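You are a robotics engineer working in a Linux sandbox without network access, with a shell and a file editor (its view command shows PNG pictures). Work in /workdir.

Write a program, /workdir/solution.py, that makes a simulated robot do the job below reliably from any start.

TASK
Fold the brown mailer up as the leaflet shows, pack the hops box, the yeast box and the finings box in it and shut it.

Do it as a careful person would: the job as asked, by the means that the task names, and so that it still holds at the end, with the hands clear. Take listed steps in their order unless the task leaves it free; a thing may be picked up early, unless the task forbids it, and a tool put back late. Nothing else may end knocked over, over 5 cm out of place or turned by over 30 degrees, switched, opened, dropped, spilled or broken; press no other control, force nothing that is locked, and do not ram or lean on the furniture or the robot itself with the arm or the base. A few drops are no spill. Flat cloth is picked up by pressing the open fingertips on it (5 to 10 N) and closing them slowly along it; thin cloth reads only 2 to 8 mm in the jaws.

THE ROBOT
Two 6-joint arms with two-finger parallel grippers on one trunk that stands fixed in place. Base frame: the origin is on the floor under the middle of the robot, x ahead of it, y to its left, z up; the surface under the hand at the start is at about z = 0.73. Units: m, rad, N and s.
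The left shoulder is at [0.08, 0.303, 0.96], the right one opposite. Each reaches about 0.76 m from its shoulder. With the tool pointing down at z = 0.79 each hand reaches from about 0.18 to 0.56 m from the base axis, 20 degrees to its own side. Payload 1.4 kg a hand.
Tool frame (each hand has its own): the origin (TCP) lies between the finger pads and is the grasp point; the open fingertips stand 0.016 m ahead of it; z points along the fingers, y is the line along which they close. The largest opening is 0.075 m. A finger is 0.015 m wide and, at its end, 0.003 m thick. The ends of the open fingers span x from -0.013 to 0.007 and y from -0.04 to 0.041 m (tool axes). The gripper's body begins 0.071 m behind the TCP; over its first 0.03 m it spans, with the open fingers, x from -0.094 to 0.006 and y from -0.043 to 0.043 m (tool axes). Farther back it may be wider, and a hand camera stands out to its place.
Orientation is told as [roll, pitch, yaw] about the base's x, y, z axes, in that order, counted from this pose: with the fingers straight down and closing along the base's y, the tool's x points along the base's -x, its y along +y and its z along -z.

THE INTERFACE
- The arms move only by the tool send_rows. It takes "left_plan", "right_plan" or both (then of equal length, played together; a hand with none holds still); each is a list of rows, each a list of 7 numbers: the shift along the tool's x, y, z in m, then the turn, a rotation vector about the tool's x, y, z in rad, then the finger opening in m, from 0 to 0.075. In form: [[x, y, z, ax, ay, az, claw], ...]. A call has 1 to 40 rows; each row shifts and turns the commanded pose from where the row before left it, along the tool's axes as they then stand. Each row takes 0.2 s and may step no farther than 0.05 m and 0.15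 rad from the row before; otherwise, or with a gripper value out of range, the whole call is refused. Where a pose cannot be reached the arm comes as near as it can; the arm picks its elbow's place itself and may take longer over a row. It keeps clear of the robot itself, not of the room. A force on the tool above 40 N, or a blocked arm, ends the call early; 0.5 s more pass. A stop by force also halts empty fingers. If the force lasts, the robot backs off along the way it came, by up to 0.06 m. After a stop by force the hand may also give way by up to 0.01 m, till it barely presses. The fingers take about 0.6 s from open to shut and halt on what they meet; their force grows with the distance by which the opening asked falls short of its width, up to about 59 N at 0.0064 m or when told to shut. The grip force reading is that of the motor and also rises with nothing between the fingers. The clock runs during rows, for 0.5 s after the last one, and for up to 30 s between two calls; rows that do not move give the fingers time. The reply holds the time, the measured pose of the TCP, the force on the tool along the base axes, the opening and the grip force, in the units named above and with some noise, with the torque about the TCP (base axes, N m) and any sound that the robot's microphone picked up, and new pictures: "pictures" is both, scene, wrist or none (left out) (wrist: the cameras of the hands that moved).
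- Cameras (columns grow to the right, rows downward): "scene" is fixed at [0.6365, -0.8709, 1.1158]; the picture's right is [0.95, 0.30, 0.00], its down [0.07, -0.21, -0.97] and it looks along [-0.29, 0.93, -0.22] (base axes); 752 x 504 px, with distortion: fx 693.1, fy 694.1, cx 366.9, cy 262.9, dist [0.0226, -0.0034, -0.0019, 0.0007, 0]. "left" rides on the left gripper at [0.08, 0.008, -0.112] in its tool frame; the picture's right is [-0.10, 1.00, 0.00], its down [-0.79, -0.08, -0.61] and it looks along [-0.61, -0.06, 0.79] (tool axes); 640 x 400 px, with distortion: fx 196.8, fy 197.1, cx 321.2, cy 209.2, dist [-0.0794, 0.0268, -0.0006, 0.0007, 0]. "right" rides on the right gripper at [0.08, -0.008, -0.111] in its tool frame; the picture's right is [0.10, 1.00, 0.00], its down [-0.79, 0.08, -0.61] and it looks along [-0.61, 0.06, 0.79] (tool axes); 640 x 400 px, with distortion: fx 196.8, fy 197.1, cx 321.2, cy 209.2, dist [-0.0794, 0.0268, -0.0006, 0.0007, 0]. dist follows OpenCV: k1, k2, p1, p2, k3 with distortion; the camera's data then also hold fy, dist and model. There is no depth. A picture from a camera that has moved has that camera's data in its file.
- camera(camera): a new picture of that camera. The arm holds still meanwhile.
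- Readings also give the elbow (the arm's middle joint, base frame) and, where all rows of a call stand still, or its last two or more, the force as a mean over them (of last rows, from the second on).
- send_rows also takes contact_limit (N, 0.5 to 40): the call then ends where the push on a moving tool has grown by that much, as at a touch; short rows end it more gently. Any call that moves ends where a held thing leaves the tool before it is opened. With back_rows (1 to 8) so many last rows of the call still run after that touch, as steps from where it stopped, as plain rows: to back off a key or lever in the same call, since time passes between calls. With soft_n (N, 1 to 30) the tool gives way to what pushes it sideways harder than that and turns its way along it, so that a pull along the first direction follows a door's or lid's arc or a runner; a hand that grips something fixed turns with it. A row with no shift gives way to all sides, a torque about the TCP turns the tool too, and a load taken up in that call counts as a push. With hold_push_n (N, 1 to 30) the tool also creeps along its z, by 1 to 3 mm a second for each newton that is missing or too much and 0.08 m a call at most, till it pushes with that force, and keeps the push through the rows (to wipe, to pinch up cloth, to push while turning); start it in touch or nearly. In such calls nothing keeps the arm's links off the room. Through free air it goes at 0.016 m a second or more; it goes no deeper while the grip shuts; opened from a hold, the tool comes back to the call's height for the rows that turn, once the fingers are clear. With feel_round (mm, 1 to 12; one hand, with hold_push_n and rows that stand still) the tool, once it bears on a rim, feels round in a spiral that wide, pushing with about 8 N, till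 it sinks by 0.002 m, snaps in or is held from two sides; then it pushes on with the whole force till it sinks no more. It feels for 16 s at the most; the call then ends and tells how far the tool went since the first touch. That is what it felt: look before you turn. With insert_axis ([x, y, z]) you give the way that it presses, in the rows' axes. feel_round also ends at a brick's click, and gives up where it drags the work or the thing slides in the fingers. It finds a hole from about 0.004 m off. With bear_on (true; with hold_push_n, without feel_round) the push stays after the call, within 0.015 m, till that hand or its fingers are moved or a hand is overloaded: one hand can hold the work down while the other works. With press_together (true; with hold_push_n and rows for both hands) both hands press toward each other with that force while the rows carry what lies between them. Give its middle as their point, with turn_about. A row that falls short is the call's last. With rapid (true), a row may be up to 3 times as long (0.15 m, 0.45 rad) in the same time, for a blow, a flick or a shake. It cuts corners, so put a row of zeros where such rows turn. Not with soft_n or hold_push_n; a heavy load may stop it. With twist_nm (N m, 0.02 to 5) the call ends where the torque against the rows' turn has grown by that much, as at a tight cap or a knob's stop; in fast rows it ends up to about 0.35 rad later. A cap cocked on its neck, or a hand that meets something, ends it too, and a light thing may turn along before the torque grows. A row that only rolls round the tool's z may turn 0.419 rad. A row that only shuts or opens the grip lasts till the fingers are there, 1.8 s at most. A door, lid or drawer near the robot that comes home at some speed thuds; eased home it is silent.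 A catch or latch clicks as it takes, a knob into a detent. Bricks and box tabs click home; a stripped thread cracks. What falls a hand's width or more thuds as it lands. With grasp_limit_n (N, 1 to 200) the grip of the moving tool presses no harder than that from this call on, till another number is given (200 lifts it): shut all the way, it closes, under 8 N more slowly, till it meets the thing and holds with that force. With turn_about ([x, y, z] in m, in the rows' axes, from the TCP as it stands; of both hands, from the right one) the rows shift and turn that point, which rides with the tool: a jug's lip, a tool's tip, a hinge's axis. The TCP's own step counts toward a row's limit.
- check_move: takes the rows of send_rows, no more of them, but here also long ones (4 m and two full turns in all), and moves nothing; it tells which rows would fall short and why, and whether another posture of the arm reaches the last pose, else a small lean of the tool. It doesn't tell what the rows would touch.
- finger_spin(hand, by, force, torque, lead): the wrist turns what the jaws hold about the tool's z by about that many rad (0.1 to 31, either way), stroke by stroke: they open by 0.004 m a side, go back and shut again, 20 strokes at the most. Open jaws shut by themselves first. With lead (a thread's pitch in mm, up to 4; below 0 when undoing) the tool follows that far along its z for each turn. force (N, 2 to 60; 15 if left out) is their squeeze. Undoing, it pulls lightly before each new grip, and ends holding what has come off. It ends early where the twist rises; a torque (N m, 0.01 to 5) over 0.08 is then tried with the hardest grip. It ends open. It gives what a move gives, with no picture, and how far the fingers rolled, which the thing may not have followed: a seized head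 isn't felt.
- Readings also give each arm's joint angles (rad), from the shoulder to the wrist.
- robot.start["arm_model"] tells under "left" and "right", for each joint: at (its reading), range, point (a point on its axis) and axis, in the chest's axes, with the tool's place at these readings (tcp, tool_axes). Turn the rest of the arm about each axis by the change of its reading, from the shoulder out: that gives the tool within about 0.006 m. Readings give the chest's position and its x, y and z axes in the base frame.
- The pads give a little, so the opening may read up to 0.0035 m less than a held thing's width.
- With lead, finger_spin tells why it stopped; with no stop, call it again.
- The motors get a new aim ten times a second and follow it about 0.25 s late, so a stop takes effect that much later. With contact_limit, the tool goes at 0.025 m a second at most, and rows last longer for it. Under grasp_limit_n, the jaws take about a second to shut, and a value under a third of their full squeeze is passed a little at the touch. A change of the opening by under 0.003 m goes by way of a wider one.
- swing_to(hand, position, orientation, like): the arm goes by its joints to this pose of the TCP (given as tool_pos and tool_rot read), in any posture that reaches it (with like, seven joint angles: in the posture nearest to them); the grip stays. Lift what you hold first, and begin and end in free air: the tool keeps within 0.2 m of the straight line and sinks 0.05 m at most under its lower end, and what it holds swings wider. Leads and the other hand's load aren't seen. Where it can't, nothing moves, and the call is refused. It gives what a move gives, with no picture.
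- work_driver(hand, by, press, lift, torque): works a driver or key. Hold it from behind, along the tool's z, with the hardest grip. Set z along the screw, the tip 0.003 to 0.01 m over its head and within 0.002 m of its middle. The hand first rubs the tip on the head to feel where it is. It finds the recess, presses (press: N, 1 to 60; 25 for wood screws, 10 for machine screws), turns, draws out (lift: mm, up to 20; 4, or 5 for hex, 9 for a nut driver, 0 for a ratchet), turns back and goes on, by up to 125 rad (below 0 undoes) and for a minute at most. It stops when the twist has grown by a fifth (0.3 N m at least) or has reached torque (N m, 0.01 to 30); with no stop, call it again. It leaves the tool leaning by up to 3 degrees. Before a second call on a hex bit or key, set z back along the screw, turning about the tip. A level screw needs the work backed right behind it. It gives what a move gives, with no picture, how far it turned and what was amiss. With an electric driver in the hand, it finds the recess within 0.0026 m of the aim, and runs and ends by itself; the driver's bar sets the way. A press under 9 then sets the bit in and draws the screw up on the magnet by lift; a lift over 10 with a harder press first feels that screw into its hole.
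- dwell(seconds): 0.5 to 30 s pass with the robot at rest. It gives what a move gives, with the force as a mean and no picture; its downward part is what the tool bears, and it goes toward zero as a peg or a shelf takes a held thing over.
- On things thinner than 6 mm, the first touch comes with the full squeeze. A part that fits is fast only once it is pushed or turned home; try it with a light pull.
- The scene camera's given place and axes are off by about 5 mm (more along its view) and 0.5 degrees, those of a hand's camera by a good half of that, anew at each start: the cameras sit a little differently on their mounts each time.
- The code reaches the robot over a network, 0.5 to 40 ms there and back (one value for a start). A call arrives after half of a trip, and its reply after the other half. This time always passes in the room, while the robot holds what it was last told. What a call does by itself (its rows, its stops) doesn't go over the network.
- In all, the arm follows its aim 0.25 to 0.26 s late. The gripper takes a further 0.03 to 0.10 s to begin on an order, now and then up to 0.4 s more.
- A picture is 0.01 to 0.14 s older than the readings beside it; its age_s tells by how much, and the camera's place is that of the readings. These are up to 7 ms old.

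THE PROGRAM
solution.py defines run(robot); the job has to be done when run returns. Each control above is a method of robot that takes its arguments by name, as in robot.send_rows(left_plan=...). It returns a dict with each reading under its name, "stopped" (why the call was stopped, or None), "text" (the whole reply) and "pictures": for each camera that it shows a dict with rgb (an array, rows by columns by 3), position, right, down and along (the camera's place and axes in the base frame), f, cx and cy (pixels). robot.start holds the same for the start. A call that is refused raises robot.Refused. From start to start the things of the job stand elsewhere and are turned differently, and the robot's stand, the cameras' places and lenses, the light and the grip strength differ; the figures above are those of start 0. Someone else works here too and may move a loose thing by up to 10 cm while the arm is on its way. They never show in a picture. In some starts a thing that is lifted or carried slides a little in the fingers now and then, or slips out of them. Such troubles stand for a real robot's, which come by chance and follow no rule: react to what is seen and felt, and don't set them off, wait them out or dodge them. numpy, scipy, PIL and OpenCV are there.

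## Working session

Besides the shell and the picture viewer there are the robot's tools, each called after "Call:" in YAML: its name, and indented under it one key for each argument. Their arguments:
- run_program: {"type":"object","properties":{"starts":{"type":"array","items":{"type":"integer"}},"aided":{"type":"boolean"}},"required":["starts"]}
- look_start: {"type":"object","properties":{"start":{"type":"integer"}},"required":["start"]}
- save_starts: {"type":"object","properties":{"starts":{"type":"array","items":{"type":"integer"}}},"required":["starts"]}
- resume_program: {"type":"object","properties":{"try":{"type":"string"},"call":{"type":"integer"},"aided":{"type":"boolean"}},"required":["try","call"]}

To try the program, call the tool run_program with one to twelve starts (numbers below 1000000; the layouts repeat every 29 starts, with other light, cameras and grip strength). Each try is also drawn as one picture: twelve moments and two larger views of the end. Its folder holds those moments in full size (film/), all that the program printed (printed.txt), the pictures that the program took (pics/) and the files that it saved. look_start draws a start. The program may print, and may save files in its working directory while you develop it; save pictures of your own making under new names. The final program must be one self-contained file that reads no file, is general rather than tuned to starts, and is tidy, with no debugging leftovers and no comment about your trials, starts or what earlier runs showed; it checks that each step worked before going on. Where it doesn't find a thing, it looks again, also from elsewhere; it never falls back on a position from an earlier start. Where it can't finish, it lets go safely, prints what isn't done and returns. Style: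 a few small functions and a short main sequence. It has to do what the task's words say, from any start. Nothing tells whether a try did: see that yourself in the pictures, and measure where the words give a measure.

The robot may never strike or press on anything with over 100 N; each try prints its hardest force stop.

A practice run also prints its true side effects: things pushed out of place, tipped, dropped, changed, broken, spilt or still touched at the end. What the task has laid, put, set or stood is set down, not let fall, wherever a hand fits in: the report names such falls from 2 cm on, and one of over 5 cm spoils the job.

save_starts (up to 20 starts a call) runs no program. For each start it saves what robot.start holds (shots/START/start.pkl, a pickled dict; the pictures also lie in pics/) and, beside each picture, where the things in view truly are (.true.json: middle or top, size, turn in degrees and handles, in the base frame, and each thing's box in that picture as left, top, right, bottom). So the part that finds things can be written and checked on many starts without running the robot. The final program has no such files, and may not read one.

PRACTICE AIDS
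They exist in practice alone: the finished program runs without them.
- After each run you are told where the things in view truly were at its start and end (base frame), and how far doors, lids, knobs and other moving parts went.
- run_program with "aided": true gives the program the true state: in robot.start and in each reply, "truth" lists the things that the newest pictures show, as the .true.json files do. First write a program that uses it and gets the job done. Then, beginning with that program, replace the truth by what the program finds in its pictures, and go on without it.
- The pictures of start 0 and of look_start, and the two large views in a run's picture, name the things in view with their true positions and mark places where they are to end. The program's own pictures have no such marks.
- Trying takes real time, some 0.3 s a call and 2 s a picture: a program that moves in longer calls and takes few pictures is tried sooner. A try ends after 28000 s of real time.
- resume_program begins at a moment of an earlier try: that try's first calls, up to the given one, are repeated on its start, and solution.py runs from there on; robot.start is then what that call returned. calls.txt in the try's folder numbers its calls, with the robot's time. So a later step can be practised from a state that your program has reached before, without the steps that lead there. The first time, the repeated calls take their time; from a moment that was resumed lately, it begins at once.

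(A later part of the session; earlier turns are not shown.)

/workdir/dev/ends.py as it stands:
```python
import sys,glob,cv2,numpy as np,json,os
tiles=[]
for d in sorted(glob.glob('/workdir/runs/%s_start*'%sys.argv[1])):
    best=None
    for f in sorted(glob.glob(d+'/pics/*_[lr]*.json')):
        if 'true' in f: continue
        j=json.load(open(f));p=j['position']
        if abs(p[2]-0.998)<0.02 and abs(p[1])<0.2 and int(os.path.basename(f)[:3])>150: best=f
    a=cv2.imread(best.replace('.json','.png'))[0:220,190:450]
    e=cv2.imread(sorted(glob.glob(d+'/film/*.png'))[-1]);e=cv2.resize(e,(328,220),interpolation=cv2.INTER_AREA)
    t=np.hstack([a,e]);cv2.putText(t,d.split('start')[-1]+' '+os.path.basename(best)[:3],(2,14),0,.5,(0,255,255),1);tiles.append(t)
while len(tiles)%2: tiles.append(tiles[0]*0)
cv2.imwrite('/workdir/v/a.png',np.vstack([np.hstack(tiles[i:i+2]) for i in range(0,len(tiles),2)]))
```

Call:
run_program:
  starts: [237,239,240,243,246,247]

```text
start 237: the program ran to its end; ended at 741 s after 239 calls; force stops 0; side effects: none; picture: runs/096_start237/film.png
truly, at the start (base frame, m): brown mailer middle [0.296, 0.029, 0.731], turned -72.0 degrees; hops box middle [0.517, 0.295, 0.738], turned 72.0 degrees; brown mailer inside top [0.3, 0.031, 0.733], turned -72.0 degrees; yeast box middle [0.53, -0.118, 0.738], turned -79.0 degrees; finings box middle [0.5, -0.267, 0.738], turned -28.0 degrees; brown mailer left back ear middle [0.348, 0.175, 0.731], turned to 0.0 degrees (shut 90.0, open 0.0); brown mailer left lid wing middle [0.442, 0.196, 0.731], turned to 0.0 degrees (shut 90.0, open 0.0); brown mailer back wall middle [0.387, 0.059, 0.731], turned to -0.0 degrees (shut 90.0, open 0.0); brown mailer left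 outer wall middle [0.255, 0.156, 0.731], turned to 0.0 degrees (shut 90.0, open 0.0); brown mailer left wall top middle [0.243, 0.192, 0.731], turned to 0.0 degrees (shut 90.0, open 0.0); brown mailer lid middle [0.477, 0.088, 0.731], turned to -0.0 degrees (shut 90.0, open 0.0); brown mailer left inner wall middle [0.231, 0.227, 0.731], turned to 0.0 degrees (shut 90.0, open 0.0); brown mailer right wall top middle [0.349, -0.133, 0.731], turned to 0.0 degrees (shut 90.0, open 0.0); brown mailer right outer wall middle [0.337, -0.097, 0.731], turned to 0.0 degrees (shut 90.0, open 0.0); brown mailer right front ear middle [0.244, -0.116, 0.731], turned to -0.0 degrees (shut 90.0, open 0.0); brown mailer right inner wall middle [0.36, -0.168, 0.731], turned to 0.0 degrees (shut 90.0, open 0.0)
truly, at the end (base frame, m): brown mailer middle [0.388, -0.005, 0.731], turned -85.0 degrees; brown mailer left wall top middle [0.38, 0.09, 0.801], turned to 79.9 degrees (shut 90.0, open 0.0); brown mailer right wall top middle [0.397, -0.099, 0.801], turned to 80.0 degrees (shut 90.0, open 0.0); brown mailer right front ear middle [0.363, -0.103, 0.765], turned to 89.6 degrees (shut 90.0, open 0.0); brown mailer left outer wall middle [0.379, 0.093, 0.766], turned to 89.7 degrees (shut 90.0, open 0.0); brown mailer left inner wall middle [0.38, 0.086, 0.768], turned to 99.5 degrees (shut 90.0, open 0.0); brown mailer right outer wall middle [0.397, -0.103, 0.766], turned to 89.7 degrees (shut 90.0, open 0.0); brown mailer right inner wall middle [0.397, -0.096, 0.768], turned to 99.3 degrees (shut 90.0, open 0.0); brown mailer lid middle [0.389, -0.005, 0.798], turned to 91.1 degrees (shut 90.0, open 0.0); brown mailer front wall middle [0.326, -0.01, 0.766], turned to 89.0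 degrees (shut 90.0, open 0.0); brown mailer back wall middle [0.449, 0.001, 0.766], turned to 91.1 degrees (shut 90.0, open 0.0); folded green t-shirt middle [0.357, -0.495, 0.759], turned -89.0 degrees; folded green t-shirt middle [0.353, -0.493, 0.739], turned -91.0 degrees; leaflet middle [0.715, 0.093, 0.863], turned -90.0 degrees
truly, parts that move: brown mailer left back ear turns from 90 (shut) to 0 (open) degrees: 0 at the start, -5.2 to 158.3 on the way, 89.6 at the end; brown mailer left lid wing turns from 90 (shut) to 0 (open) degrees: 0 at the start, -15.4 to 93.3 on the way, 89.1 at the end; brown mailer back wall turns from 90 (shut) to 0 (open) degrees: -0 at the start, -0 to 94.4 on the way, 91.1 at the end; brown mailer left outer wall turns from 90 (shut) to 0 (open) degrees: 0 at the start, 0 to 90.3 on the way, 89.7 at the end; brown mailer left wall top turns from 90 (shut) to 0 (open) degrees: 0 at the start, 0 to 98.8 on the way, 79.9 at the end; brown mailer lid turns from 90 (shut) to 0 (open) degrees: -0 at the start, -32.9 to 91.1 on the way, 91.1 at the end; brown mailer left inner wall turns from 90 (shut) to 0 (open) degrees: 0 at the start, -0.1 to 111.6 on the way, 99.5 at the end; brown mailer right wall top turns from 90 (shut) to 0 (open) degrees: 0 at the start, -0.5 to 99.2 on the way, 80 at the end
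The mailer is folded, packed and shut.

start 239: the program ran to its end; ended at 765 s after 241 calls; force stops 0; side effects: none; picture: runs/096_start239/film.png
truly, at the start (base frame, m): brown mailer middle [0.271, 0.078, 0.731], turned -107.0 degrees; hops box middle [0.536, 0.238, 0.738], turned 110.0 degrees; brown mailer inside top [0.275, 0.077, 0.733], turned -107.0 degrees; yeast box middle [0.359, -0.182, 0.738], turned 131.0 degrees; finings box middle [0.529, -0.187, 0.738], turned 133.0 degrees; brown mailer left outer wall middle [0.309, 0.205, 0.731], turned to 0.0 degrees (shut 90.0, open 0.0); brown mailer left back ear middle [0.397, 0.168, 0.731], turned to 0.0 degrees (shut 90.0, open 0.0); brown mailer right back ear middle [0.326, -0.067, 0.731], turned to 0.0 degrees (shut 90.0, open 0.0); brown mailer left wall top middle [0.32, 0.242, 0.731], turned to 0.0 degrees (shut 90.0, open 0.0); brown mailer back wall middle [0.363, 0.05, 0.731], turned to -0.0 degrees (shut 90.0, open 0.0); brown mailer right wall top middle [0.221, -0.086, 0.731], turned to 0.0 degrees (shut 90.0, open 0.0); brown mailer left front ear middle [0.216, 0.223, 0.731], turned to -0.0 degrees (shut 90.0, open 0.0); brown mailer right inner wall middle [0.21, -0.121, 0.731], turned to 0.0 degrees (shut 90.0, open 0.0); brown mailer right outer wall middle [0.232, -0.049, 0.731], turned to 0.0 degrees (shut 90.0, open 0.0); brown mailer front wall middle [0.179, 0.106, 0.731], turned to 0.0 degrees (shut 90.0, open 0.0); brown mailer left inner wall middle [0.331, 0.277, 0.731], turned to 0.0 degrees (shut 90.0, open 0.0)
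truly, at the end (base frame, m): brown mailer middle [0.387, 0.008, 0.731], turned -84.0 degrees; brown mailer left wall top middle [0.377, 0.103, 0.801], turned to 80.2 degrees (shut 90.0, open 0.0); brown mailer right wall top middle [0.397, -0.086, 0.801], turned to 80.0 degrees (shut 90.0, open 0.0); brown mailer left outer wall middle [0.377, 0.106, 0.766], turned to 89.7 degrees (shut 90.0, open 0.0); brown mailer right front ear middle [0.361, -0.09, 0.766], turned to 89.5 degrees (shut 90.0, open 0.0); brown mailer left inner wall middle [0.378, 0.099, 0.768], turned to 99.1 degrees (shut 90.0, open 0.0); brown mailer right outer wall middle [0.397, -0.09, 0.766], turned to 89.7 degrees (shut 90.0, open 0.0); brown mailer right inner wall middle [0.396, -0.083, 0.768], turned to 99.3 degrees (shut 90.0, open 0.0); brown mailer lid middle [0.387, 0.008, 0.798], turned to 91.1 degrees (shut 90.0, open 0.0); brown mailer front wall middle [0.324, 0.002, 0.766], turned to 86.7 degrees (shut 90.0, open 0.0); brown mailer tuck flap middle [0.328, 0.002, 0.765], turned to 88.5 degrees (shut 90.0, open 0.0); brown mailer back wall middle [0.448, 0.015, 0.766], turned to 91.1 degrees (shut 90.0, open 0.0); folded green t-shirt middle [0.357, -0.445, 0.759], turned -89.0 degrees; folded green t-shirt middle [0.353, -0.443, 0.739], turned -91.0 degrees; leaflet middle [0.701, 0.094, 0.863], turned -90.0 degrees
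truly, parts that move: brown mailer left outer wall turns from 90 (shut) to 0 (open) degrees: 0 at the start, -0.1 to 90.4 on the way, 89.7 at the end; brown mailer left back ear turns from 90 (shut) to 0 (open) degrees: 0 at the start, -3.7 to 155.6 on the way, 89.6 at the end; brown mailer right back ear turns from 90 (shut) to 0 (open) degrees: 0 at the start, -3.7 to 153.6 on the way, 89.5 at the end; brown mailer left wall top turns from 90 (shut) to 0 (open) degrees: 0 at the start, 0 to 98.9 on the way, 80.2 at the end; brown mailer back wall turns from 90 (shut) to 0 (open) degrees: -0 at the start, -0 to 92.2 on the way, 91.1 at the end; brown mailer right wall top turns from 90 (shut) to 0 (open) degrees: 0 at the start, -0.4 to 98.9 on the way, 80 at the end; brown mailer left front ear turns from 90 (shut) to 0 (open) degrees: -0 at the start, -24.3 to 158.6 on the way, 89.5 at the end; brown mailer right inner wall turns from 90 (shut) to 0 (open) degrees: 0 at the start, 0 to 110.1 on the way, 99.3 at the end
The mailer is folded, packed and shut.

start 240: the program ran to its end; ended at 642 s after 199 calls; force stops 0; side effects: none; picture: runs/096_start240/film.png
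truly, at the start (base frame, m): brown mailer middle [0.375, 0.093, 0.731], turned -103.0 degrees; hops box middle [0.57, 0.333, 0.738], turned 29.0 degrees; brown mailer inside top [0.379, 0.092, 0.733], turned -103.0 degrees; yeast box middle [0.612, -0.258, 0.738], turned -173.0 degrees; finings box middle [0.519, -0.243, 0.738], turned 17.0 degrees; folded green t-shirt middle [0.457, -0.495, 0.759], turned -89.0 degrees; folded green t-shirt middle [0.453, -0.493, 0.739], turned -91.0 degrees; brown mailer front wall middle [0.281, 0.114, 0.731], turned to 0.0 degrees (shut 90.0, open 0.0); brown mailer left front ear middle [0.31, 0.233, 0.731], turned to -0.0 degrees (shut 90.0, open 0.0); brown mailer left outer wall middle [0.405, 0.222, 0.731], turned to 0.0 degrees (shut 90.0, open 0.0); brown mailer left wall top middle [0.413, 0.259, 0.731], turned to 0.0 degrees (shut 90.0, open 0.0); brown mailer right front ear middle [0.255, -0.005, 0.731], turned to -0.0 degrees (shut 90.0, open 0.0); brown mailer back wall middle [0.468, 0.071, 0.731], turned to -0.0 degrees (shut 90.0, open 0.0); brown mailer left inner wall middle [0.421, 0.296, 0.731], turned to 0.0 degrees (shut 90.0, open 0.0); brown mailer right outer wall middle [0.345, -0.037, 0.731], turned to 0.0 degrees (shut 90.0, open 0.0); brown mailer left back ear middle [0.494, 0.191, 0.731], turned to 0.0 degrees (shut 90.0, open 0.0)
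truly, at the end (base frame, m): brown mailer left wall top middle [0.388, 0.092, 0.801], turned to 80.2 degrees (shut 90.0, open 0.0); brown mailer right wall top middle [0.4, -0.098, 0.801], turned to 80.3 degrees (shut 90.0, open 0.0); brown mailer left outer wall middle [0.387, 0.095, 0.766], turned to 89.7 degrees (shut 90.0, open 0.0); brown mailer left inner wall middle [0.388, 0.088, 0.768], turned to 99.1 degrees (shut 90.0, open 0.0); brown mailer right outer wall middle [0.4, -0.102, 0.766], turned to 89.7 degrees (shut 90.0, open 0.0); brown mailer right inner wall middle [0.4, -0.094, 0.768], turned to 99.1 degrees (shut 90.0, open 0.0); brown mailer lid middle [0.394, -0.003, 0.798], turned to 91.1 degrees (shut 90.0, open 0.0); brown mailer front wall middle [0.332, -0.007, 0.766], turned to 88.6 degrees (shut 90.0, open 0.0); brown mailer back wall middle [0.455, 0.001, 0.766], turned to 91.1 degrees (shut 90.0, open 0.0); folded green t-shirt middle [0.457, -0.495, 0.759], turned -89.0 degrees; folded green t-shirt middle [0.453, -0.493, 0.739], turned -91.0 degrees
truly, parts that move: brown mailer front wall turns from 90 (shut) to 0 (open) degrees: 0 at the start, 0 to 148.4 on the way, 88.6 at the end; brown mailer left front ear turns from 90 (shut) to 0 (open) degrees: -0 at the start, -28 to 160.6 on the way, 89.6 at the end; brown mailer left outer wall turns from 90 (shut) to 0 (open) degrees: 0 at the start, 0 to 90.3 on the way, 89.7 at the end; brown mailer left wall top turns from 90 (shut) to 0 (open) degrees: 0 at the start, 0 to 99.1 on the way, 80.2 at the end; brown mailer right front ear turns from 90 (shut) to 0 (open) degrees: -0 at the start, -28 to 159.6 on the way, 89.6 at the end; brown mailer back wall turns from 90 (shut)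 to 0 (open) degrees: -0 at the start, -0 to 91.4 on the way, 91.1 at the end; brown mailer left inner wall turns from 90 (shut) to 0 (open) degrees: 0 at the start, -0.1 to 111.4 on the way, 99.1 at the end; brown mailer right outer wall turns from 90 (shut) to 0 (open) degrees: 0 at the start, -0.2 to 90.3 on the way, 89.7 at the end
The mailer is folded, packed and shut.

start 243: the program ran to its end; ended at 669 s after 209 calls; force stops 0; side effects: none; picture: runs/096_start243/film.png
truly, at the start (base frame, m): brown mailer middle [0.31, 0.047, 0.731], turned -110.0 degrees; hops box middle [0.5, 0.299, 0.738], turned 162.0 degrees; brown mailer inside top [0.314, 0.045, 0.733], turned -110.0 degrees; yeast box middle [0.363, -0.189, 0.738], turned -36.0 degrees; finings box middle [0.585, -0.19, 0.738], turned -137.0 degrees; folded green t-shirt middle [0.407, -0.495, 0.759], turned -89.0 degrees; brown mailer left outer wall middle [0.356, 0.172, 0.731], turned to 0.0 degrees (shut 90.0, open 0.0); folded green t-shirt middle [0.403, -0.493, 0.739], turned -91.0 degrees; brown mailer left wall top middle [0.37, 0.207, 0.731], turned to 0.0 degrees (shut 90.0, open 0.0); brown mailer left back ear middle [0.442, 0.129, 0.731], turned to 0.0 degrees (shut 90.0, open 0.0); brown mailer left inner wall middle [0.382, 0.242, 0.731], turned to 0.0 degrees (shut 90.0, open 0.0); brown mailer left front ear middle [0.264, 0.195, 0.731], turned to -0.0 degrees (shut 90.0, open 0.0); brown mailer back wall middle [0.401, 0.014, 0.731], turned to -0.0 degrees (shut 90.0, open 0.0); brown mailer front wall middle [0.221, 0.08, 0.731], turned to 0.0 degrees (shut 90.0, open 0.0); brown mailer left lid wing middle [0.529, 0.087, 0.731], turned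 to 0.0 degrees (shut 90.0, open 0.0); brown mailer lid middle [0.489, -0.019, 0.731], turned to -0.0 degrees (shut 90.0, open 0.0)
truly, at the end (base frame, m): brown mailer left wall top middle [0.394, 0.096, 0.801], turned to 79.9 degrees (shut 90.0, open 0.0); brown mailer right wall top middle [0.41, -0.093, 0.801], turned to 80.2 degrees (shut 90.0, open 0.0); brown mailer left outer wall middle [0.393, 0.1, 0.766], turned to 89.7 degrees (shut 90.0, open 0.0); brown mailer left inner wall middle [0.394, 0.093, 0.768], turned to 99.4 degrees (shut 90.0, open 0.0); brown mailer right outer wall middle [0.41, -0.097, 0.766], turned to 89.7 degrees (shut 90.0, open 0.0); brown mailer right inner wall middle [0.41, -0.09, 0.768], turned to 99.1 degrees (shut 90.0, open 0.0); brown mailer lid middle [0.402, 0.002, 0.798], turned to 91.1 degrees (shut 90.0, open 0.0); brown mailer front wall middle [0.34, -0.004, 0.766], turned to 89.2 degrees (shut 90.0, open 0.0); brown mailer back wall middle [0.462, 0.007, 0.766], turned to 91.1 degrees (shut 90.0, open 0.0); folded green t-shirt middle [0.407, -0.495, 0.759], turned -89.0 degrees; folded green t-shirt middle [0.403, -0.493, 0.739], turned -91.0 degrees
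truly, parts that move: brown mailer left outer wall turns from 90 (shut) to 0 (open) degrees: 0 at the start, 0 to 90.4 on the way, 89.7 at the end; brown mailer left wall top turns from 90 (shut) to 0 (open) degrees: 0 at the start, 0 to 99.1 on the way, 79.9 at the end; brown mailer left back ear turns from 90 (shut) to 0 (open) degrees: 0 at the start, -2.4 to 153.6 on the way, 89.6 at the end; brown mailer left inner wall turns from 90 (shut) to 0 (open) degrees: 0 at the start, 0 to 111.6 on the way, 99.4 at the end; brown mailer left front ear turns from 90 (shut) to 0 (open) degrees: -0 at the start, -41.6 to 160.6 on the way, 89.6 at the end; brown mailer back wall turns from 90 (shut) to 0 (open) degrees: -0 at the start, -0 to 91.1 on the way, 91.1 at the end; brown mailer front wall turns from 90 (shut) to 0 (open) degrees: 0 at the start, 0 to 151.7 on the way, 89.2 at the end; brown mailer left lid wing turns from 90 (shut) to 0 (open) degrees: 0 at the start, -16.1 to 92.8 on the way, 89.1 at the end
The mailer is folded, packed and shut.

start 246: the program ran to its end; ended at 669 s after 202 calls; force stops 0; side effects: none; picture: runs/096_start246/film.png
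truly, at the start (base frame, m): brown mailer middle [0.316, -0.143, 0.731], turned -107.0 degrees; hops box middle [0.542, 0.056, 0.738], turned 16.0 degrees; brown mailer inside top [0.32, -0.144, 0.733], turned -107.0 degrees; yeast box middle [0.487, -0.42, 0.738], turned 142.0 degrees; finings box middle [0.612, -0.379, 0.738], turned -79.0 degrees; brown mailer left front ear middle [0.262, 0.002, 0.731], turned to -0.0 degrees (shut 90.0, open 0.0); brown mailer left outer wall middle [0.356, -0.016, 0.731], turned to 0.0 degrees (shut 90.0, open 0.0); brown mailer left wall top middle [0.367, 0.02, 0.731], turned to 0.0 degrees (shut 90.0, open 0.0); brown mailer front wall middle [0.225, -0.114, 0.731], turned to 0.0 degrees (shut 90.0, open 0.0); brown mailer left inner wall middle [0.378, 0.056, 0.731], turned to 0.0 degrees (shut 90.0, open 0.0); brown mailer left back ear middle [0.443, -0.054, 0.731], turned to 0.0 degrees (shut 90.0, open 0.0); brown mailer right inner wall middle [0.255, -0.342, 0.731], turned to 0.0 degrees (shut 90.0, open 0.0); brown mailer right wall top middle [0.266, -0.306, 0.731], turned to 0.0 degrees (shut 90.0, open 0.0); brown mailer right outer wall middle [0.277, -0.27, 0.731], turned to 0.0 degrees (shut 90.0, open 0.0); brown mailer right back ear middle [0.371, -0.288, 0.731], turned to 0.0 degrees (shut 90.0, open 0.0); brown mailer back wall middle [0.408, -0.171, 0.731], turned to -0.0 degrees (shut 90.0, open 0.0)
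truly, at the end (base frame, m): brown mailer middle [0.408, -0.002, 0.731], turned -86.0 degrees; brown mailer left wall top middle [0.402, 0.093, 0.801], turned to 80.1 degrees (shut 90.0, open 0.0); brown mailer right wall top middle [0.414, -0.097, 0.801], turned to 80.4 degrees (shut 90.0, open 0.0); brown mailer right front ear middle [0.379, -0.1, 0.766], turned to 89.5 degrees (shut 90.0, open 0.0); brown mailer left outer wall middle [0.402, 0.096, 0.766], turned to 89.7 degrees (shut 90.0, open 0.0); brown mailer right outer wall middle [0.414, -0.101, 0.766], turned to 89.7 degrees (shut 90.0, open 0.0); brown mailer left inner wall middle [0.403, 0.089, 0.768], turned to 99.2 degrees (shut 90.0, open 0.0); brown mailer right inner wall middle [0.414, -0.094, 0.768], turned to 98.9 degrees (shut 90.0, open 0.0); brown mailer lid middle [0.408, -0.002, 0.8], turned to 89.8 degrees (shut 90.0, open 0.0); brown mailer tuck flap middle [0.349, -0.006, 0.767], turned to 89.7 degrees (shut 90.0, open 0.0); brown mailer front wall middle [0.345, -0.006, 0.766], turned to 87.0 degrees (shut 90.0, open 0.0); leaflet middle [0.763, -0.105, 0.863], turned -90.0 degrees
truly, parts that move: brown mailer left front ear turns from 90 (shut) to 0 (open) degrees: -0 at the start, -24.7 to 159.8 on the way, 89.5 at the end; brown mailer left outer wall turns from 90 (shut) to 0 (open) degrees: 0 at the start, 0 to 90.3 on the way, 89.7 at the end; brown mailer left wall top turns from 90 (shut) to 0 (open) degrees: 0 at the start, -0.6 to 99 on the way, 80.1 at the end; brown mailer front wall turns from 90 (shut) to 0 (open) degrees: 0 at the start, 0 to 146.9 on the way, 87 at the end; brown mailer left inner wall turns from 90 (shut) to 0 (open) degrees: 0 at the start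, 0 to 109.9 on the way, 99.2 at the end; brown mailer left back ear turns from 90 (shut) to 0 (open) degrees: 0 at the start, -3.8 to 156.5 on the way, 89.6 at the end; brown mailer right inner wall turns from 90 (shut) to 0 (open) degrees: 0 at the start, 0 to 109.6 on the way, 98.9 at the end; brown mailer right wall top turns from 90 (shut) to 0 (open) degrees: 0 at the start, -0.5 to 99.1 on the way, 80.4 at the end
The mailer is folded, packed and shut.

start 247: the program ran to its end; ended at 768 s after 242 calls; force stops 0; side effects: none; picture: runs/096_start247/film.png
truly, at the start (base frame, m): brown mailer middle [0.344, 0.044, 0.731], turned -72.0 degrees; hops box middle [0.604, 0.332, 0.738], turned -137.0 degrees; brown mailer inside top [0.348, 0.045, 0.733], turned -72.0 degrees; yeast box middle [0.472, -0.242, 0.738], turned 169.0 degrees; finings box middle [0.67, -0.268, 0.738], turned 4.0 degrees; brown mailer left outer wall middle [0.303, 0.17, 0.731], turned to 0.0 degrees (shut 90.0, open 0.0); folded green t-shirt middle [0.457, -0.495, 0.759], turned -89.0 degrees; brown mailer left wall top middle [0.291, 0.206, 0.731], turned to 0.0 degrees (shut 90.0, open 0.0); brown mailer left front ear middle [0.216, 0.131, 0.731], turned to -0.0 degrees (shut 90.0, open 0.0); folded green t-shirt middle [0.453, -0.493, 0.739], turned -91.0 degrees; brown mailer left inner wall middle [0.28, 0.242, 0.731], turned to 0.0 degrees (shut 90.0, open 0.0); brown mailer left back ear middle [0.396, 0.19, 0.731], turned to 0.0 degrees (shut 90.0, open 0.0); brown mailer front wall middle [0.253, 0.014, 0.731], turned to 0.0 degrees (shut 90.0, open 0.0); brown mailer back wall middle [0.436, 0.074, 0.731], turned to -0.0 degrees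 (shut 90.0, open 0.0); brown mailer left lid wing middle [0.491, 0.21, 0.731], turned to 0.0 degrees (shut 90.0, open 0.0); brown mailer lid middle [0.525, 0.103, 0.731], turned to -0.0 degrees (shut 90.0, open 0.0)
truly, at the end (base frame, m): brown mailer left wall top middle [0.387, 0.099, 0.801], turned to 80.6 degrees (shut 90.0, open 0.0); brown mailer right wall top middle [0.402, -0.091, 0.801], turned to 80.6 degrees (shut 90.0, open 0.0); brown mailer left outer wall middle [0.387, 0.102, 0.766], turned to 89.7 degrees (shut 90.0, open 0.0); brown mailer left inner wall middle [0.388, 0.095, 0.768], turned to 98.8 degrees (shut 90.0, open 0.0); brown mailer right outer wall middle [0.403, -0.094, 0.766], turned to 89.7 degrees (shut 90.0, open 0.0); brown mailer right inner wall middle [0.402, -0.087, 0.768], turned to 98.8 degrees (shut 90.0, open 0.0); brown mailer lid middle [0.395, 0.004, 0.798], turned to 91.1 degrees (shut 90.0, open 0.0); brown mailer front wall middle [0.333, -0.001, 0.766], turned to 89.2 degrees (shut 90.0, open 0.0); brown mailer back wall middle [0.455, 0.009, 0.766], turned to 91.1 degrees (shut 90.0, open 0.0); folded green t-shirt middle [0.457, -0.495, 0.759], turned -89.0 degrees; folded green t-shirt middle [0.453, -0.493, 0.739], turned -91.0 degrees
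truly, parts that move: brown mailer left outer wall turns from 90 (shut) to 0 (open) degrees: 0 at the start, 0 to 90.3 on the way, 89.7 at the end; brown mailer left wall top turns from 90 (shut) to 0 (open) degrees: 0 at the start, 0 to 96.8 on the way, 80.6 at the end; brown mailer left front ear turns from 90 (shut) to 0 (open) degrees: -0 at the start, -50.7 to 159.8 on the way, 89.6 at the end; brown mailer left inner wall turns from 90 (shut) to 0 (open) degrees: 0 at the start, -0.1 to 110.1 on the way, 98.8 at the end; brown mailer left back ear turns from 90 (shut) to 0 (open) degrees: 0 at the start, -6.8 to 155 on the way, 89.6 at the end; brown mailer front wall turns from 90 (shut) to 0 (open) degrees: 0 at the start, 0 to 154.2 on the way, 89.2 at the end; brown mailer back wall turns from 90 (shut) to 0 (open) degrees: -0 at the start, -0 to 102.3 on the way, 91.1 at the end; brown mailer left lid wing turns from 90 (shut) to 0 (open) degrees: 0 at the start, -14.5 to 94.1 on the way, 89.2 at the end
The mailer is folded, packed and shut.
```

```bash
cd /workdir && cp solution.py dev/final_v2.py && python dev/ends.py 096
```

```text
(no output)
```

View /workdir/v/a.png

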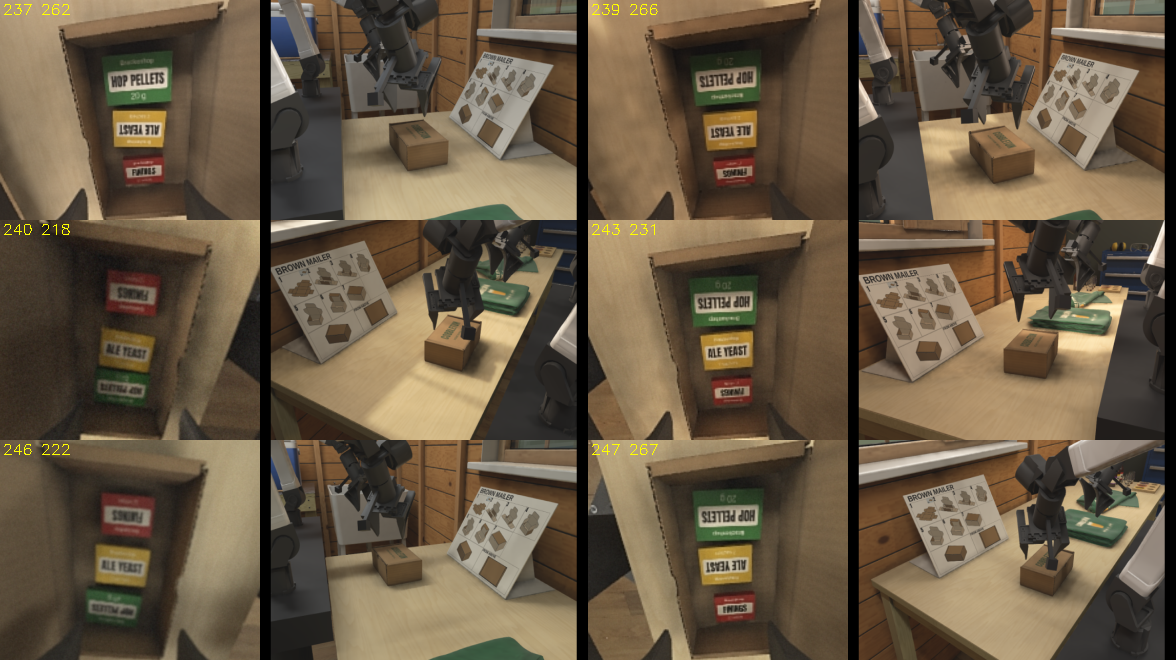

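Call:
run_program:
  starts: [248,249,250,251,252,253]

```text
start 248: the program ran to its end; ended at 702 s after 215 calls; force stops 0; side effects: none; picture: runs/097_start248/film.png
truly, at the start (base frame, m): brown mailer middle [0.286, 0.006, 0.731], turned -81.0 degrees; hops box middle [0.452, 0.269, 0.738], turned -162.0 degrees; brown mailer inside top [0.29, 0.006, 0.733], turned -81.0 degrees; yeast box middle [0.462, -0.242, 0.738], turned 7.0 degrees; finings box middle [0.622, -0.308, 0.738], turned -123.0 degrees; brown mailer right inner wall middle [0.317, -0.2, 0.731], turned to 0.0 degrees (shut 90.0, open 0.0); brown mailer right wall top middle [0.312, -0.163, 0.731], turned to 0.0 degrees (shut 90.0, open 0.0); brown mailer right outer wall middle [0.306, -0.126, 0.731], turned to 0.0 degrees (shut 90.0, open 0.0); brown mailer right back ear middle [0.398, -0.101, 0.731], turned to 0.0 degrees (shut 90.0, open 0.0); brown mailer right front ear middle [0.211, -0.13, 0.731], turned to -0.0 degrees (shut 90.0, open 0.0); brown mailer left outer wall middle [0.266, 0.137, 0.731], turned to 0.0 degrees (shut 90.0, open 0.0); brown mailer front wall middle [0.191, -0.009, 0.731], turned to 0.0 degrees (shut 90.0, open 0.0); brown mailer left front ear middle [0.174, 0.113, 0.731], turned to -0.0 degrees (shut 90.0, open 0.0); brown mailer left wall top middle [0.26, 0.175, 0.731], turned to 0.0 degrees (shut 90.0, open 0.0); brown mailer back wall middle [0.381, 0.02, 0.731], turned to -0.0 degrees (shut 90.0, open 0.0); brown mailer left back ear middle [0.361, 0.141, 0.731], turned to 0.0 degrees (shut 90.0, open 0.0)
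truly, at the end (base frame, m): brown mailer middle [0.391, 0.005, 0.731], turned -84.0 degrees; brown mailer left wall top middle [0.381, 0.1, 0.801], turned to 80.0 degrees (shut 90.0, open 0.0); brown mailer right wall top middle [0.4, -0.09, 0.801], turned to 80.2 degrees (shut 90.0, open 0.0); brown mailer right front ear middle [0.364, -0.093, 0.766], turned to 89.5 degrees (shut 90.0, open 0.0); brown mailer left outer wall middle [0.381, 0.103, 0.766], turned to 89.7 degrees (shut 90.0, open 0.0); brown mailer left inner wall middle [0.382, 0.096, 0.768], turned to 99.4 degrees (shut 90.0, open 0.0); brown mailer right outer wall middle [0.4, -0.093, 0.766], turned to 89.7 degrees (shut 90.0, open 0.0); brown mailer right inner wall middle [0.4, -0.086, 0.768], turned to 99.2 degrees (shut 90.0, open 0.0); brown mailer lid middle [0.393, 0.005, 0.798], turned to 92.8 degrees (shut 90.0, open 0.0); brown mailer front wall middle [0.328, -0.001, 0.766], turned to 86.7 degrees (shut 90.0, open 0.0); brown mailer tuck flap middle [0.333, -0.001, 0.765], turned to 86.6 degrees (shut 90.0, open 0.0); brown mailer back wall middle [0.452, 0.011, 0.766], turned to 89.4 degrees (shut 90.0, open 0.0); folded green t-shirt middle [0.357, -0.545, 0.759], turned -89.0 degrees; folded green t-shirt middle [0.353, -0.543, 0.739], turned -91.0 degrees; leaflet middle [0.711, 0.022, 0.863], turned -88.0 degrees
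truly, parts that move: brown mailer right inner wall turns from 90 (shut) to 0 (open) degrees: 0 at the start, 0 to 111.2 on the way, 99.2 at the end; brown mailer right wall top turns from 90 (shut) to 0 (open) degrees: 0 at the start, -0.7 to 98.9 on the way, 80.2 at the end; brown mailer right outer wall turns from 90 (shut) to 0 (open) degrees: 0 at the start, -0.1 to 90.4 on the way, 89.7 at the end; brown mailer right back ear turns from 90 (shut) to 0 (open) degrees: 0 at the start, -4.6 to 154.6 on the way, 89.5 at the end; brown mailer right front ear turns from 90 (shut) to 0 (open) degrees: -0 at the start, -26.3 to 158.4 on the way, 89.5 at the end; brown mailer left outer wall turns from 90 (shut) to 0 (open) degrees: 0 at the start, 0 to 90.4 on the way, 89.7 at the end; brown mailer front wall turns from 90 (shut) to 0 (open) degrees: 0 at the start, 0 to 147.4 on the way, 86.7 at the end; brown mailer left front ear turns from 90 (shut) to 0 (open) degrees: -0 at the start, -26.3 to 157.5 on the way, 89.5 at the end
The mailer is folded, packed and shut.

start 249: the program ran to its end; ended at 681 s after 213 calls; force stops 0; side effects: none; picture: runs/097_start249/film.png
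truly, at the start (base frame, m): brown mailer middle [0.393, -0.004, 0.731], turned -126.0 degrees; hops box middle [0.641, 0.252, 0.738], turned 26.0 degrees; brown mailer inside top [0.396, -0.007, 0.733], turned -126.0 degrees; yeast box middle [0.52, -0.299, 0.738], turned -11.0 degrees; finings box middle [0.686, -0.301, 0.738], turned -73.0 degrees; brown mailer front wall middle [0.315, 0.052, 0.731], turned to 0.0 degrees (shut 90.0, open 0.0); brown mailer left front ear middle [0.388, 0.15, 0.731], turned to -0.0 degrees (shut 90.0, open 0.0); brown mailer right front ear middle [0.244, -0.048, 0.731], turned to -0.0 degrees (shut 90.0, open 0.0); brown mailer left outer wall middle [0.471, 0.104, 0.731], turned to 0.0 degrees (shut 90.0, open 0.0); brown mailer right outer wall middle [0.315, -0.112, 0.731], turned to 0.0 degrees (shut 90.0, open 0.0); brown mailer left wall top middle [0.493, 0.134, 0.731], turned to 0.0 degrees (shut 90.0, open 0.0); brown mailer back wall middle [0.471, -0.061, 0.731], turned to -0.0 degrees (shut 90.0, open 0.0); brown mailer right wall top middle [0.293, -0.143, 0.731], turned to 0.0 degrees (shut 90.0, open 0.0); folded green t-shirt middle [0.457, -0.545, 0.759], turned -89.0 degrees; brown mailer left inner wall middle [0.515, 0.164, 0.731], turned to 0.0 degrees (shut 90.0, open 0.0); brown mailer left back ear middle [0.541, 0.04, 0.731], turned to 0.0 degrees (shut 90.0, open 0.0)
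truly, at the end (base frame, m): brown mailer left wall top middle [0.372, 0.096, 0.801], turned to 79.7 degrees (shut 90.0, open 0.0); brown mailer right wall top middle [0.393, -0.093, 0.801], turned to 79.4 degrees (shut 90.0, open 0.0); brown mailer left outer wall middle [0.371, 0.099, 0.766], turned to 89.7 degrees (shut 90.0, open 0.0); brown mailer left inner wall middle [0.372, 0.092, 0.768], turned to 99.6 degrees (shut 90.0, open 0.0); brown mailer right outer wall middle [0.394, -0.096, 0.766], turned to 89.7 degrees (shut 90.0, open 0.0); brown mailer right inner wall middle [0.393, -0.089, 0.768], turned to 99.9 degrees (shut 90.0, open 0.0); brown mailer lid middle [0.383, 0.002, 0.798], turned to 91.1 degrees (shut 90.0, open 0.0); brown mailer front wall middle [0.321, -0.005, 0.766], turned to 89.2 degrees (shut 90.0, open 0.0); folded green t-shirt middle [0.457, -0.545, 0.759], turned -89.0 degrees; folded green t-shirt middle [0.453, -0.543, 0.739], turned -91.0 degrees
truly, parts that move: brown mailer front wall turns from 90 (shut) to 0 (open) degrees: 0 at the start, 0 to 150.3 on the way, 89.2 at the end; brown mailer left front ear turns from 90 (shut) to 0 (open) degrees: -0 at the start, -36.3 to 157.3 on the way, 89.6 at the end; brown mailer right front ear turns from 90 (shut) to 0 (open) degrees: -0 at the start, -36.3 to 157.3 on the way, 89.6 at the end; brown mailer left outer wall turns from 90 (shut) to 0 (open) degrees: 0 at the start, 0 to 90.4 on the way, 89.7 at the end; brown mailer right outer wall turns from 90 (shut) to 0 (open) degrees: 0 at the start, -0.1 to 90.4 on the way, 89.7 at the end; brown mailer left wall top turns from 90 (shut) to 0 (open) degrees: 0 at the start, 0 to 97.2 on the way, 79.7 at the end; brown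 mailer back wall turns from 90 (shut) to 0 (open) degrees: -0 at the start, -0 to 91.1 on the way, 91.1 at the end; brown mailer right wall top turns from 90 (shut) to 0 (open) degrees: 0 at the start, -0.8 to 93.2 on the way, 79.4 at the end
The mailer is folded, packed and shut.

start 250: the program ran to its end; ended at 673 s after 206 calls; force stops 0; side effects: none; picture: runs/097_start250/film.png
truly, at the start (base frame, m): brown mailer middle [0.307, 0.051, 0.731], turned -124.0 degrees; hops box middle [0.506, 0.319, 0.738], turned -167.0 degrees; brown mailer inside top [0.31, 0.049, 0.733], turned -124.0 degrees; yeast box middle [0.494, -0.239, 0.738], turned 30.0 degrees; finings box middle [0.596, -0.255, 0.738], turned -122.0 degrees; folded green t-shirt middle [0.407, -0.495, 0.759], turned -89.0 degrees; folded green t-shirt middle [0.403, -0.493, 0.739], turned -91.0 degrees; brown mailer front wall middle [0.227, 0.105, 0.731], turned to 0.0 degrees (shut 90.0, open 0.0); brown mailer right front ear middle [0.16, 0.002, 0.731], turned to -0.0 degrees (shut 90.0, open 0.0); brown mailer left front ear middle [0.297, 0.206, 0.731], turned to -0.0 degrees (shut 90.0, open 0.0); brown mailer right outer wall middle [0.233, -0.059, 0.731], turned to 0.0 degrees (shut 90.0, open 0.0); brown mailer left outer wall middle [0.381, 0.161, 0.731], turned to 0.0 degrees (shut 90.0, open 0.0); brown mailer back wall middle [0.387, -0.003, 0.731], turned to -0.0 degrees (shut 90.0, open 0.0); brown mailer right wall top middle [0.212, -0.091, 0.731], turned to 0.0 degrees (shut 90.0, open 0.0); brown mailer left wall top middle [0.402, 0.193, 0.731], turned to 0.0 degrees (shut 90.0, open 0.0); brown mailer right back ear middle [0.317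, -0.103, 0.731], turned to 0.0 degrees (shut 90.0, open 0.0)
truly, at the end (base frame, m): brown mailer left wall top middle [0.383, 0.097, 0.801], turned to 79.9 degrees (shut 90.0, open 0.0); brown mailer right wall top middle [0.404, -0.092, 0.801], turned to 79.8 degrees (shut 90.0, open 0.0); brown mailer left outer wall middle [0.382, 0.1, 0.766], turned to 89.7 degrees (shut 90.0, open 0.0); brown mailer left inner wall middle [0.383, 0.093, 0.768], turned to 99.5 degrees (shut 90.0, open 0.0); brown mailer right outer wall middle [0.404, -0.096, 0.766], turned to 89.7 degrees (shut 90.0, open 0.0); brown mailer right inner wall middle [0.403, -0.089, 0.768], turned to 99.5 degrees (shut 90.0, open 0.0); brown mailer lid middle [0.393, 0.002, 0.798], turned to 91.1 degrees (shut 90.0, open 0.0); brown mailer front wall middle [0.332, -0.004, 0.766], turned to 89.2 degrees (shut 90.0, open 0.0); folded green t-shirt middle [0.407, -0.495, 0.759], turned -89.0 degrees; folded green t-shirt middle [0.403, -0.493, 0.739], turned -91.0 degrees
truly, parts that move: brown mailer front wall turns from 90 (shut) to 0 (open) degrees: 0 at the start, 0 to 153.3 on the way, 89.2 at the end; brown mailer right front ear turns from 90 (shut) to 0 (open) degrees: -0 at the start, -47.6 to 156.7 on the way, 89.6 at the end; brown mailer left front ear turns from 90 (shut) to 0 (open) degrees: -0 at the start, -47.6 to 159.3 on the way, 89.6 at the end; brown mailer right outer wall turns from 90 (shut) to 0 (open) degrees: 0 at the start, -0.8 to 90.4 on the way, 89.7 at the end; brown mailer left outer wall turns from 90 (shut) to 0 (open) degrees: 0 at the start, 0 to 90.3 on the way, 89.7 at the end; brown mailer back wall turns from 90 (shut) to 0 (open) degrees: -0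 at the start, -0 to 91.1 on the way, 91.1 at the end; brown mailer right wall top turns from 90 (shut) to 0 (open) degrees: 0 at the start, -0.2 to 99 on the way, 79.8 at the end; brown mailer left wall top turns from 90 (shut) to 0 (open) degrees: 0 at the start, 0 to 98.4 on the way, 79.9 at the end
The mailer is folded, packed and shut.

start 251: the program ran to its end; ended at 697 s after 214 calls; force stops 0; side effects: none; picture: runs/097_start251/film.png
truly, at the start (base frame, m): brown mailer middle [0.405, 0.013, 0.731], turned -76.0 degrees; hops box middle [0.624, 0.228, 0.738], turned -27.0 degrees; brown mailer inside top [0.409, 0.013, 0.733], turned -76.0 degrees; yeast box middle [0.401, -0.29, 0.738], turned 101.0 degrees; finings box middle [0.58, -0.292, 0.738], turned -12.0 degrees; brown mailer left front ear middle [0.284, 0.109, 0.731], turned to -0.0 degrees (shut 90.0, open 0.0); brown mailer front wall middle [0.312, -0.01, 0.731], turned to 0.0 degrees (shut 90.0, open 0.0); brown mailer left outer wall middle [0.374, 0.142, 0.731], turned to -0.0 degrees (shut 90.0, open 0.0); brown mailer left wall top middle [0.365, 0.179, 0.731], turned to -0.0 degrees (shut 90.0, open 0.0); brown mailer left inner wall middle [0.356, 0.215, 0.731], turned to -0.0 degrees (shut 90.0, open 0.0); brown mailer left back ear middle [0.468, 0.154, 0.731], turned to 0.0 degrees (shut 90.0, open 0.0); brown mailer back wall middle [0.499, 0.035, 0.731], turned to 0.0 degrees (shut 90.0, open 0.0); brown mailer right front ear middle [0.342, -0.129, 0.731], turned to 0.0 degrees (shut 90.0, open 0.0); brown mailer right outer wall middle [0.437, -0.117, 0.731], turned to -0.0 degrees (shut 90.0, open 0.0); brown mailer right inner wall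 middle [0.454, -0.19, 0.731], turned to 0.0 degrees (shut 90.0, open 0.0); brown mailer right wall top middle [0.446, -0.153, 0.731], turned to 0.0 degrees (shut 90.0, open 0.0)
truly, at the end (base frame, m): brown mailer left wall top middle [0.394, 0.085, 0.801], turned to 80.1 degrees (shut 90.0, open 0.0); brown mailer right wall top middle [0.413, -0.104, 0.801], turned to 80.3 degrees (shut 90.0, open 0.0); brown mailer left front ear middle [0.358, 0.082, 0.766], turned to 89.5 degrees (shut 90.0, open 0.0); brown mailer left outer wall middle [0.394, 0.089, 0.766], turned to 89.7 degrees (shut 90.0, open 0.0); brown mailer left inner wall middle [0.394, 0.082, 0.768], turned to 99.3 degrees (shut 90.0, open 0.0); brown mailer right outer wall middle [0.413, -0.107, 0.766], turned to 89.7 degrees (shut 90.0, open 0.0); brown mailer right inner wall middle [0.412, -0.1, 0.768], turned to 99.0 degrees (shut 90.0, open 0.0); brown mailer lid middle [0.404, -0.009, 0.799], turned to 90.0 degrees (shut 90.0, open 0.0); brown mailer tuck flap middle [0.345, -0.015, 0.767], turned to 89.5 degrees (shut 90.0, open 0.0); brown mailer front wall middle [0.34, -0.016, 0.766], turned to 87.0 degrees (shut 90.0, open 0.0); folded green t-shirt middle [0.457, -0.595, 0.759], turned -89.0 degrees; folded green t-shirt middle [0.453, -0.593, 0.739], turned -91.0 degrees
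truly, parts that move: brown mailer left front ear turns from 90 (shut) to 0 (open) degrees: -0 at the start, -31.7 to 157.5 on the way, 89.5 at the end; brown mailer front wall turns from 90 (shut) to 0 (open) degrees: 0 at the start, 0 to 149.3 on the way, 87 at the end; brown mailer left outer wall turns from 90 (shut) to 0 (open) degrees: -0 at the start, -0 to 90.3 on the way, 89.7 at the end; brown mailer left wall top turns from 90 (shut) to 0 (open) degrees: -0 at the start, -0 to 99.1 on the way, 80.1 at the end; brown mailer left inner wall turns from 90 (shut) to 0 (open) degrees: -0 at the start, -0 to 110.1 on the way, 99.3 at the end; brown mailer left back ear turns from 90 (shut) to 0 (open) degrees: 0 at the start, -3.2 to 158.1 on the way, 89.6 at the end; brown mailer back wall turns from 90 (shut) to 0 (open) degrees: 0 at the start, 0 to 91.7 on the way, 91 at the end; brown mailer right front ear turns from 90 (shut) to 0 (open) degrees: 0 at the start, -31.7 to 157.8 on the way, 89.5 at the end
The mailer is folded, packed and shut.

start 252: the program ran to its end; ended at 732 s after 230 calls; force stops 0; side effects: none; picture: runs/097_start252/film.png
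truly, at the start (base frame, m): brown mailer middle [0.292, -0.024, 0.731], turned -89.0 degrees; hops box middle [0.591, 0.236, 0.738], turned 113.0 degrees; brown mailer inside top [0.296, -0.024, 0.733], turned -89.0 degrees; yeast box middle [0.693, -0.249, 0.738], turned -30.0 degrees; finings box middle [0.398, -0.224, 0.738], turned 97.0 degrees; brown mailer left back ear middle [0.384, 0.101, 0.731], turned to 0.0 degrees (shut 90.0, open 0.0); brown mailer left wall top middle [0.288, 0.147, 0.731], turned to 0.0 degrees (shut 90.0, open 0.0); brown mailer left outer wall middle [0.289, 0.109, 0.731], turned to 0.0 degrees (shut 90.0, open 0.0); brown mailer left inner wall middle [0.287, 0.184, 0.731], turned to 0.0 degrees (shut 90.0, open 0.0); brown mailer left lid wing middle [0.48, 0.093, 0.731], turned to 0.0 degrees (shut 90.0, open 0.0); brown mailer right outer wall middle [0.294, -0.157, 0.731], turned to 0.0 degrees (shut 90.0, open 0.0); brown mailer right wall top middle [0.295, -0.195, 0.731], turned to 0.0 degrees (shut 90.0, open 0.0); brown mailer back wall middle [0.388, -0.022, 0.731], turned to -0.0 degrees (shut 90.0, open 0.0); brown mailer right inner wall middle [0.296, -0.232, 0.731], turned to 0.0 degrees (shut 90.0, open 0.0); brown mailer right front ear middle [0.2, -0.148, 0.731], turned to -0.0 degrees (shut 90.0, open 0.0); brown mailer left front ear middle [0.194, 0.097, 0.731], turned to -0.0 degrees (shut 90.0, open 0.0)
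truly, at the end (base frame, m): brown mailer middle [0.383, 0.002, 0.731], turned -86.0 degrees; brown mailer left wall top middle [0.375, 0.097, 0.801], turned to 80.2 degrees (shut 90.0, open 0.0); brown mailer right wall top middle [0.39, -0.093, 0.801], turned to 79.6 degrees (shut 90.0, open 0.0); brown mailer left outer wall middle [0.375, 0.101, 0.766], turned to 89.7 degrees (shut 90.0, open 0.0); brown mailer right outer wall middle [0.39, -0.096, 0.766], turned to 89.7 degrees (shut 90.0, open 0.0); brown mailer left inner wall middle [0.376, 0.093, 0.768], turned to 99.1 degrees (shut 90.0, open 0.0); brown mailer right inner wall middle [0.389, -0.089, 0.768], turned to 99.7 degrees (shut 90.0, open 0.0); brown mailer lid middle [0.383, 0.002, 0.798], turned to 91.0 degrees (shut 90.0, open 0.0); brown mailer front wall middle [0.321, -0.002, 0.766], turned to 89.2 degrees (shut 90.0, open 0.0); folded green t-shirt middle [0.407, -0.545, 0.759], turned -89.0 degrees; folded green t-shirt middle [0.403, -0.543, 0.739], turned -91.0 degrees
truly, parts that move: brown mailer left back ear turns from 90 (shut) to 0 (open) degrees: 0 at the start, -2.1 to 153.4 on the way, 89.6 at the end; brown mailer left wall top turns from 90 (shut) to 0 (open) degrees: 0 at the start, 0 to 99.3 on the way, 80.2 at the end; brown mailer left outer wall turns from 90 (shut) to 0 (open) degrees: 0 at the start, 0 to 90.3 on the way, 89.7 at the end; brown mailer left inner wall turns from 90 (shut) to 0 (open) degrees: 0 at the start, 0 to 111.2 on the way, 99.1 at the end; brown mailer left lid wing turns from 90 (shut) to 0 (open) degrees: 0 at the start, -15.8 to 94.2 on the way, 89.1 at the end; brown mailer right outer wall turns from 90 (shut) to 0 (open) degrees: 0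 at the start, -0.5 to 90.4 on the way, 89.7 at the end; brown mailer right wall top turns from 90 (shut) to 0 (open) degrees: 0 at the start, -0.7 to 96.6 on the way, 79.6 at the end; brown mailer back wall turns from 90 (shut) to 0 (open) degrees: -0 at the start, -0 to 91.1 on the way, 91.1 at the end
The mailer is folded, packed and shut.

start 253: the program ran to its end; ended at 707 s after 217 calls; force stops 0; side effects: none; picture: runs/097_start253/film.png
truly, at the start (base frame, m): brown mailer middle [0.257, 0.035, 0.731], turned -86.0 degrees; hops box middle [0.352, 0.336, 0.738], turned 18.0 degrees; brown mailer inside top [0.26, 0.036, 0.733], turned -86.0 degrees; yeast box middle [0.49, -0.248, 0.738], turned 159.0 degrees; finings box middle [0.546, -0.092, 0.738], turned 88.0 degrees; brown mailer right wall top middle [0.269, -0.135, 0.731], turned to 0.0 degrees (shut 90.0, open 0.0); brown mailer right outer wall middle [0.267, -0.097, 0.731], turned to 0.0 degrees (shut 90.0, open 0.0); brown mailer right inner wall middle [0.272, -0.172, 0.731], turned to 0.0 degrees (shut 90.0, open 0.0); brown mailer right back ear middle [0.36, -0.08, 0.731], turned to 0.0 degrees (shut 90.0, open 0.0); brown mailer left outer wall middle [0.246, 0.168, 0.731], turned to 0.0 degrees (shut 90.0, open 0.0); brown mailer left back ear middle [0.342, 0.165, 0.731], turned to 0.0 degrees (shut 90.0, open 0.0); brown mailer left wall top middle [0.244, 0.206, 0.731], turned to 0.0 degrees (shut 90.0, open 0.0); brown mailer right front ear middle [0.171, -0.094, 0.731], turned to -0.0 degrees (shut 90.0, open 0.0); brown mailer left inner wall middle [0.241, 0.243, 0.731], turned to 0.0 degrees (shut 90.0, open 0.0); brown mailer right lid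 wing middle [0.455, -0.063, 0.731], turned to 0.0 degrees (shut 90.0, open 0.0); brown mailer back wall middle [0.352, 0.043, 0.731], turned to -0.0 degrees (shut 90.0, open 0.0)
truly, at the end (base frame, m): brown mailer middle [0.393, 0.003, 0.731], turned -84.0 degrees; brown mailer left wall top middle [0.384, 0.098, 0.801], turned to 79.9 degrees (shut 90.0, open 0.0); brown mailer right wall top middle [0.403, -0.091, 0.801], turned to 79.9 degrees (shut 90.0, open 0.0); brown mailer right front ear middle [0.367, -0.095, 0.766], turned to 89.5 degrees (shut 90.0, open 0.0); brown mailer left outer wall middle [0.384, 0.101, 0.766], turned to 89.7 degrees (shut 90.0, open 0.0); brown mailer left inner wall middle [0.384, 0.094, 0.768], turned to 99.4 degrees (shut 90.0, open 0.0); brown mailer right outer wall middle [0.403, -0.095, 0.766], turned to 89.7 degrees (shut 90.0, open 0.0); brown mailer right inner wall middle [0.402, -0.088, 0.768], turned to 99.4 degrees (shut 90.0, open 0.0); brown mailer lid middle [0.394, 0.003, 0.798], turned to 91.8 degrees (shut 90.0, open 0.0); brown mailer front wall middle [0.33, -0.003, 0.766], turned to 87.1 degrees (shut 90.0, open 0.0); brown mailer tuck flap middle [0.335, -0.002, 0.765], turned to 87.7 degrees (shut 90.0, open 0.0); folded green t-shirt middle [0.357, -0.495, 0.759], turned -89.0 degrees; folded green t-shirt middle [0.353, -0.493, 0.739], turned -91.0 degrees; leaflet middle [0.725, 0.074, 0.863], turned -89.0 degrees
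truly, parts that move: brown mailer right wall top turns from 90 (shut) to 0 (open) degrees: 0 at the start, -0.5 to 99.2 on the way, 79.9 at the end; brown mailer right outer wall turns from 90 (shut) to 0 (open) degrees: 0 at the start, -0.3 to 90.4 on the way, 89.7 at the end; brown mailer right inner wall turns from 90 (shut) to 0 (open) degrees: 0 at the start, 0 to 110 on the way, 99.4 at the end; brown mailer right back ear turns from 90 (shut) to 0 (open) degrees: 0 at the start, -3.9 to 153.4 on the way, 89.5 at the end; brown mailer left outer wall turns from 90 (shut) to 0 (open) degrees: 0 at the start, 0 to 90.4 on the way, 89.7 at the end; brown mailer left back ear turns from 90 (shut) to 0 (open) degrees: 0 at the start, -3.9 to 156.8 on the way, 89.6 at the end; brown mailer left wall top turns from 90 (shut) to 0 (open) degrees: 0 at the start, 0 to 99.2 on the way, 79.9 at the end; brown mailer right front ear turns from 90 (shut) to 0 (open) degrees: -0 at the start, -27.8 to 157.7 on the way, 89.5 at the end
The mailer is folded, packed and shut.
```

```bash
cd /workdir && python dev/ends.py 097
```

```text
(no output)
```

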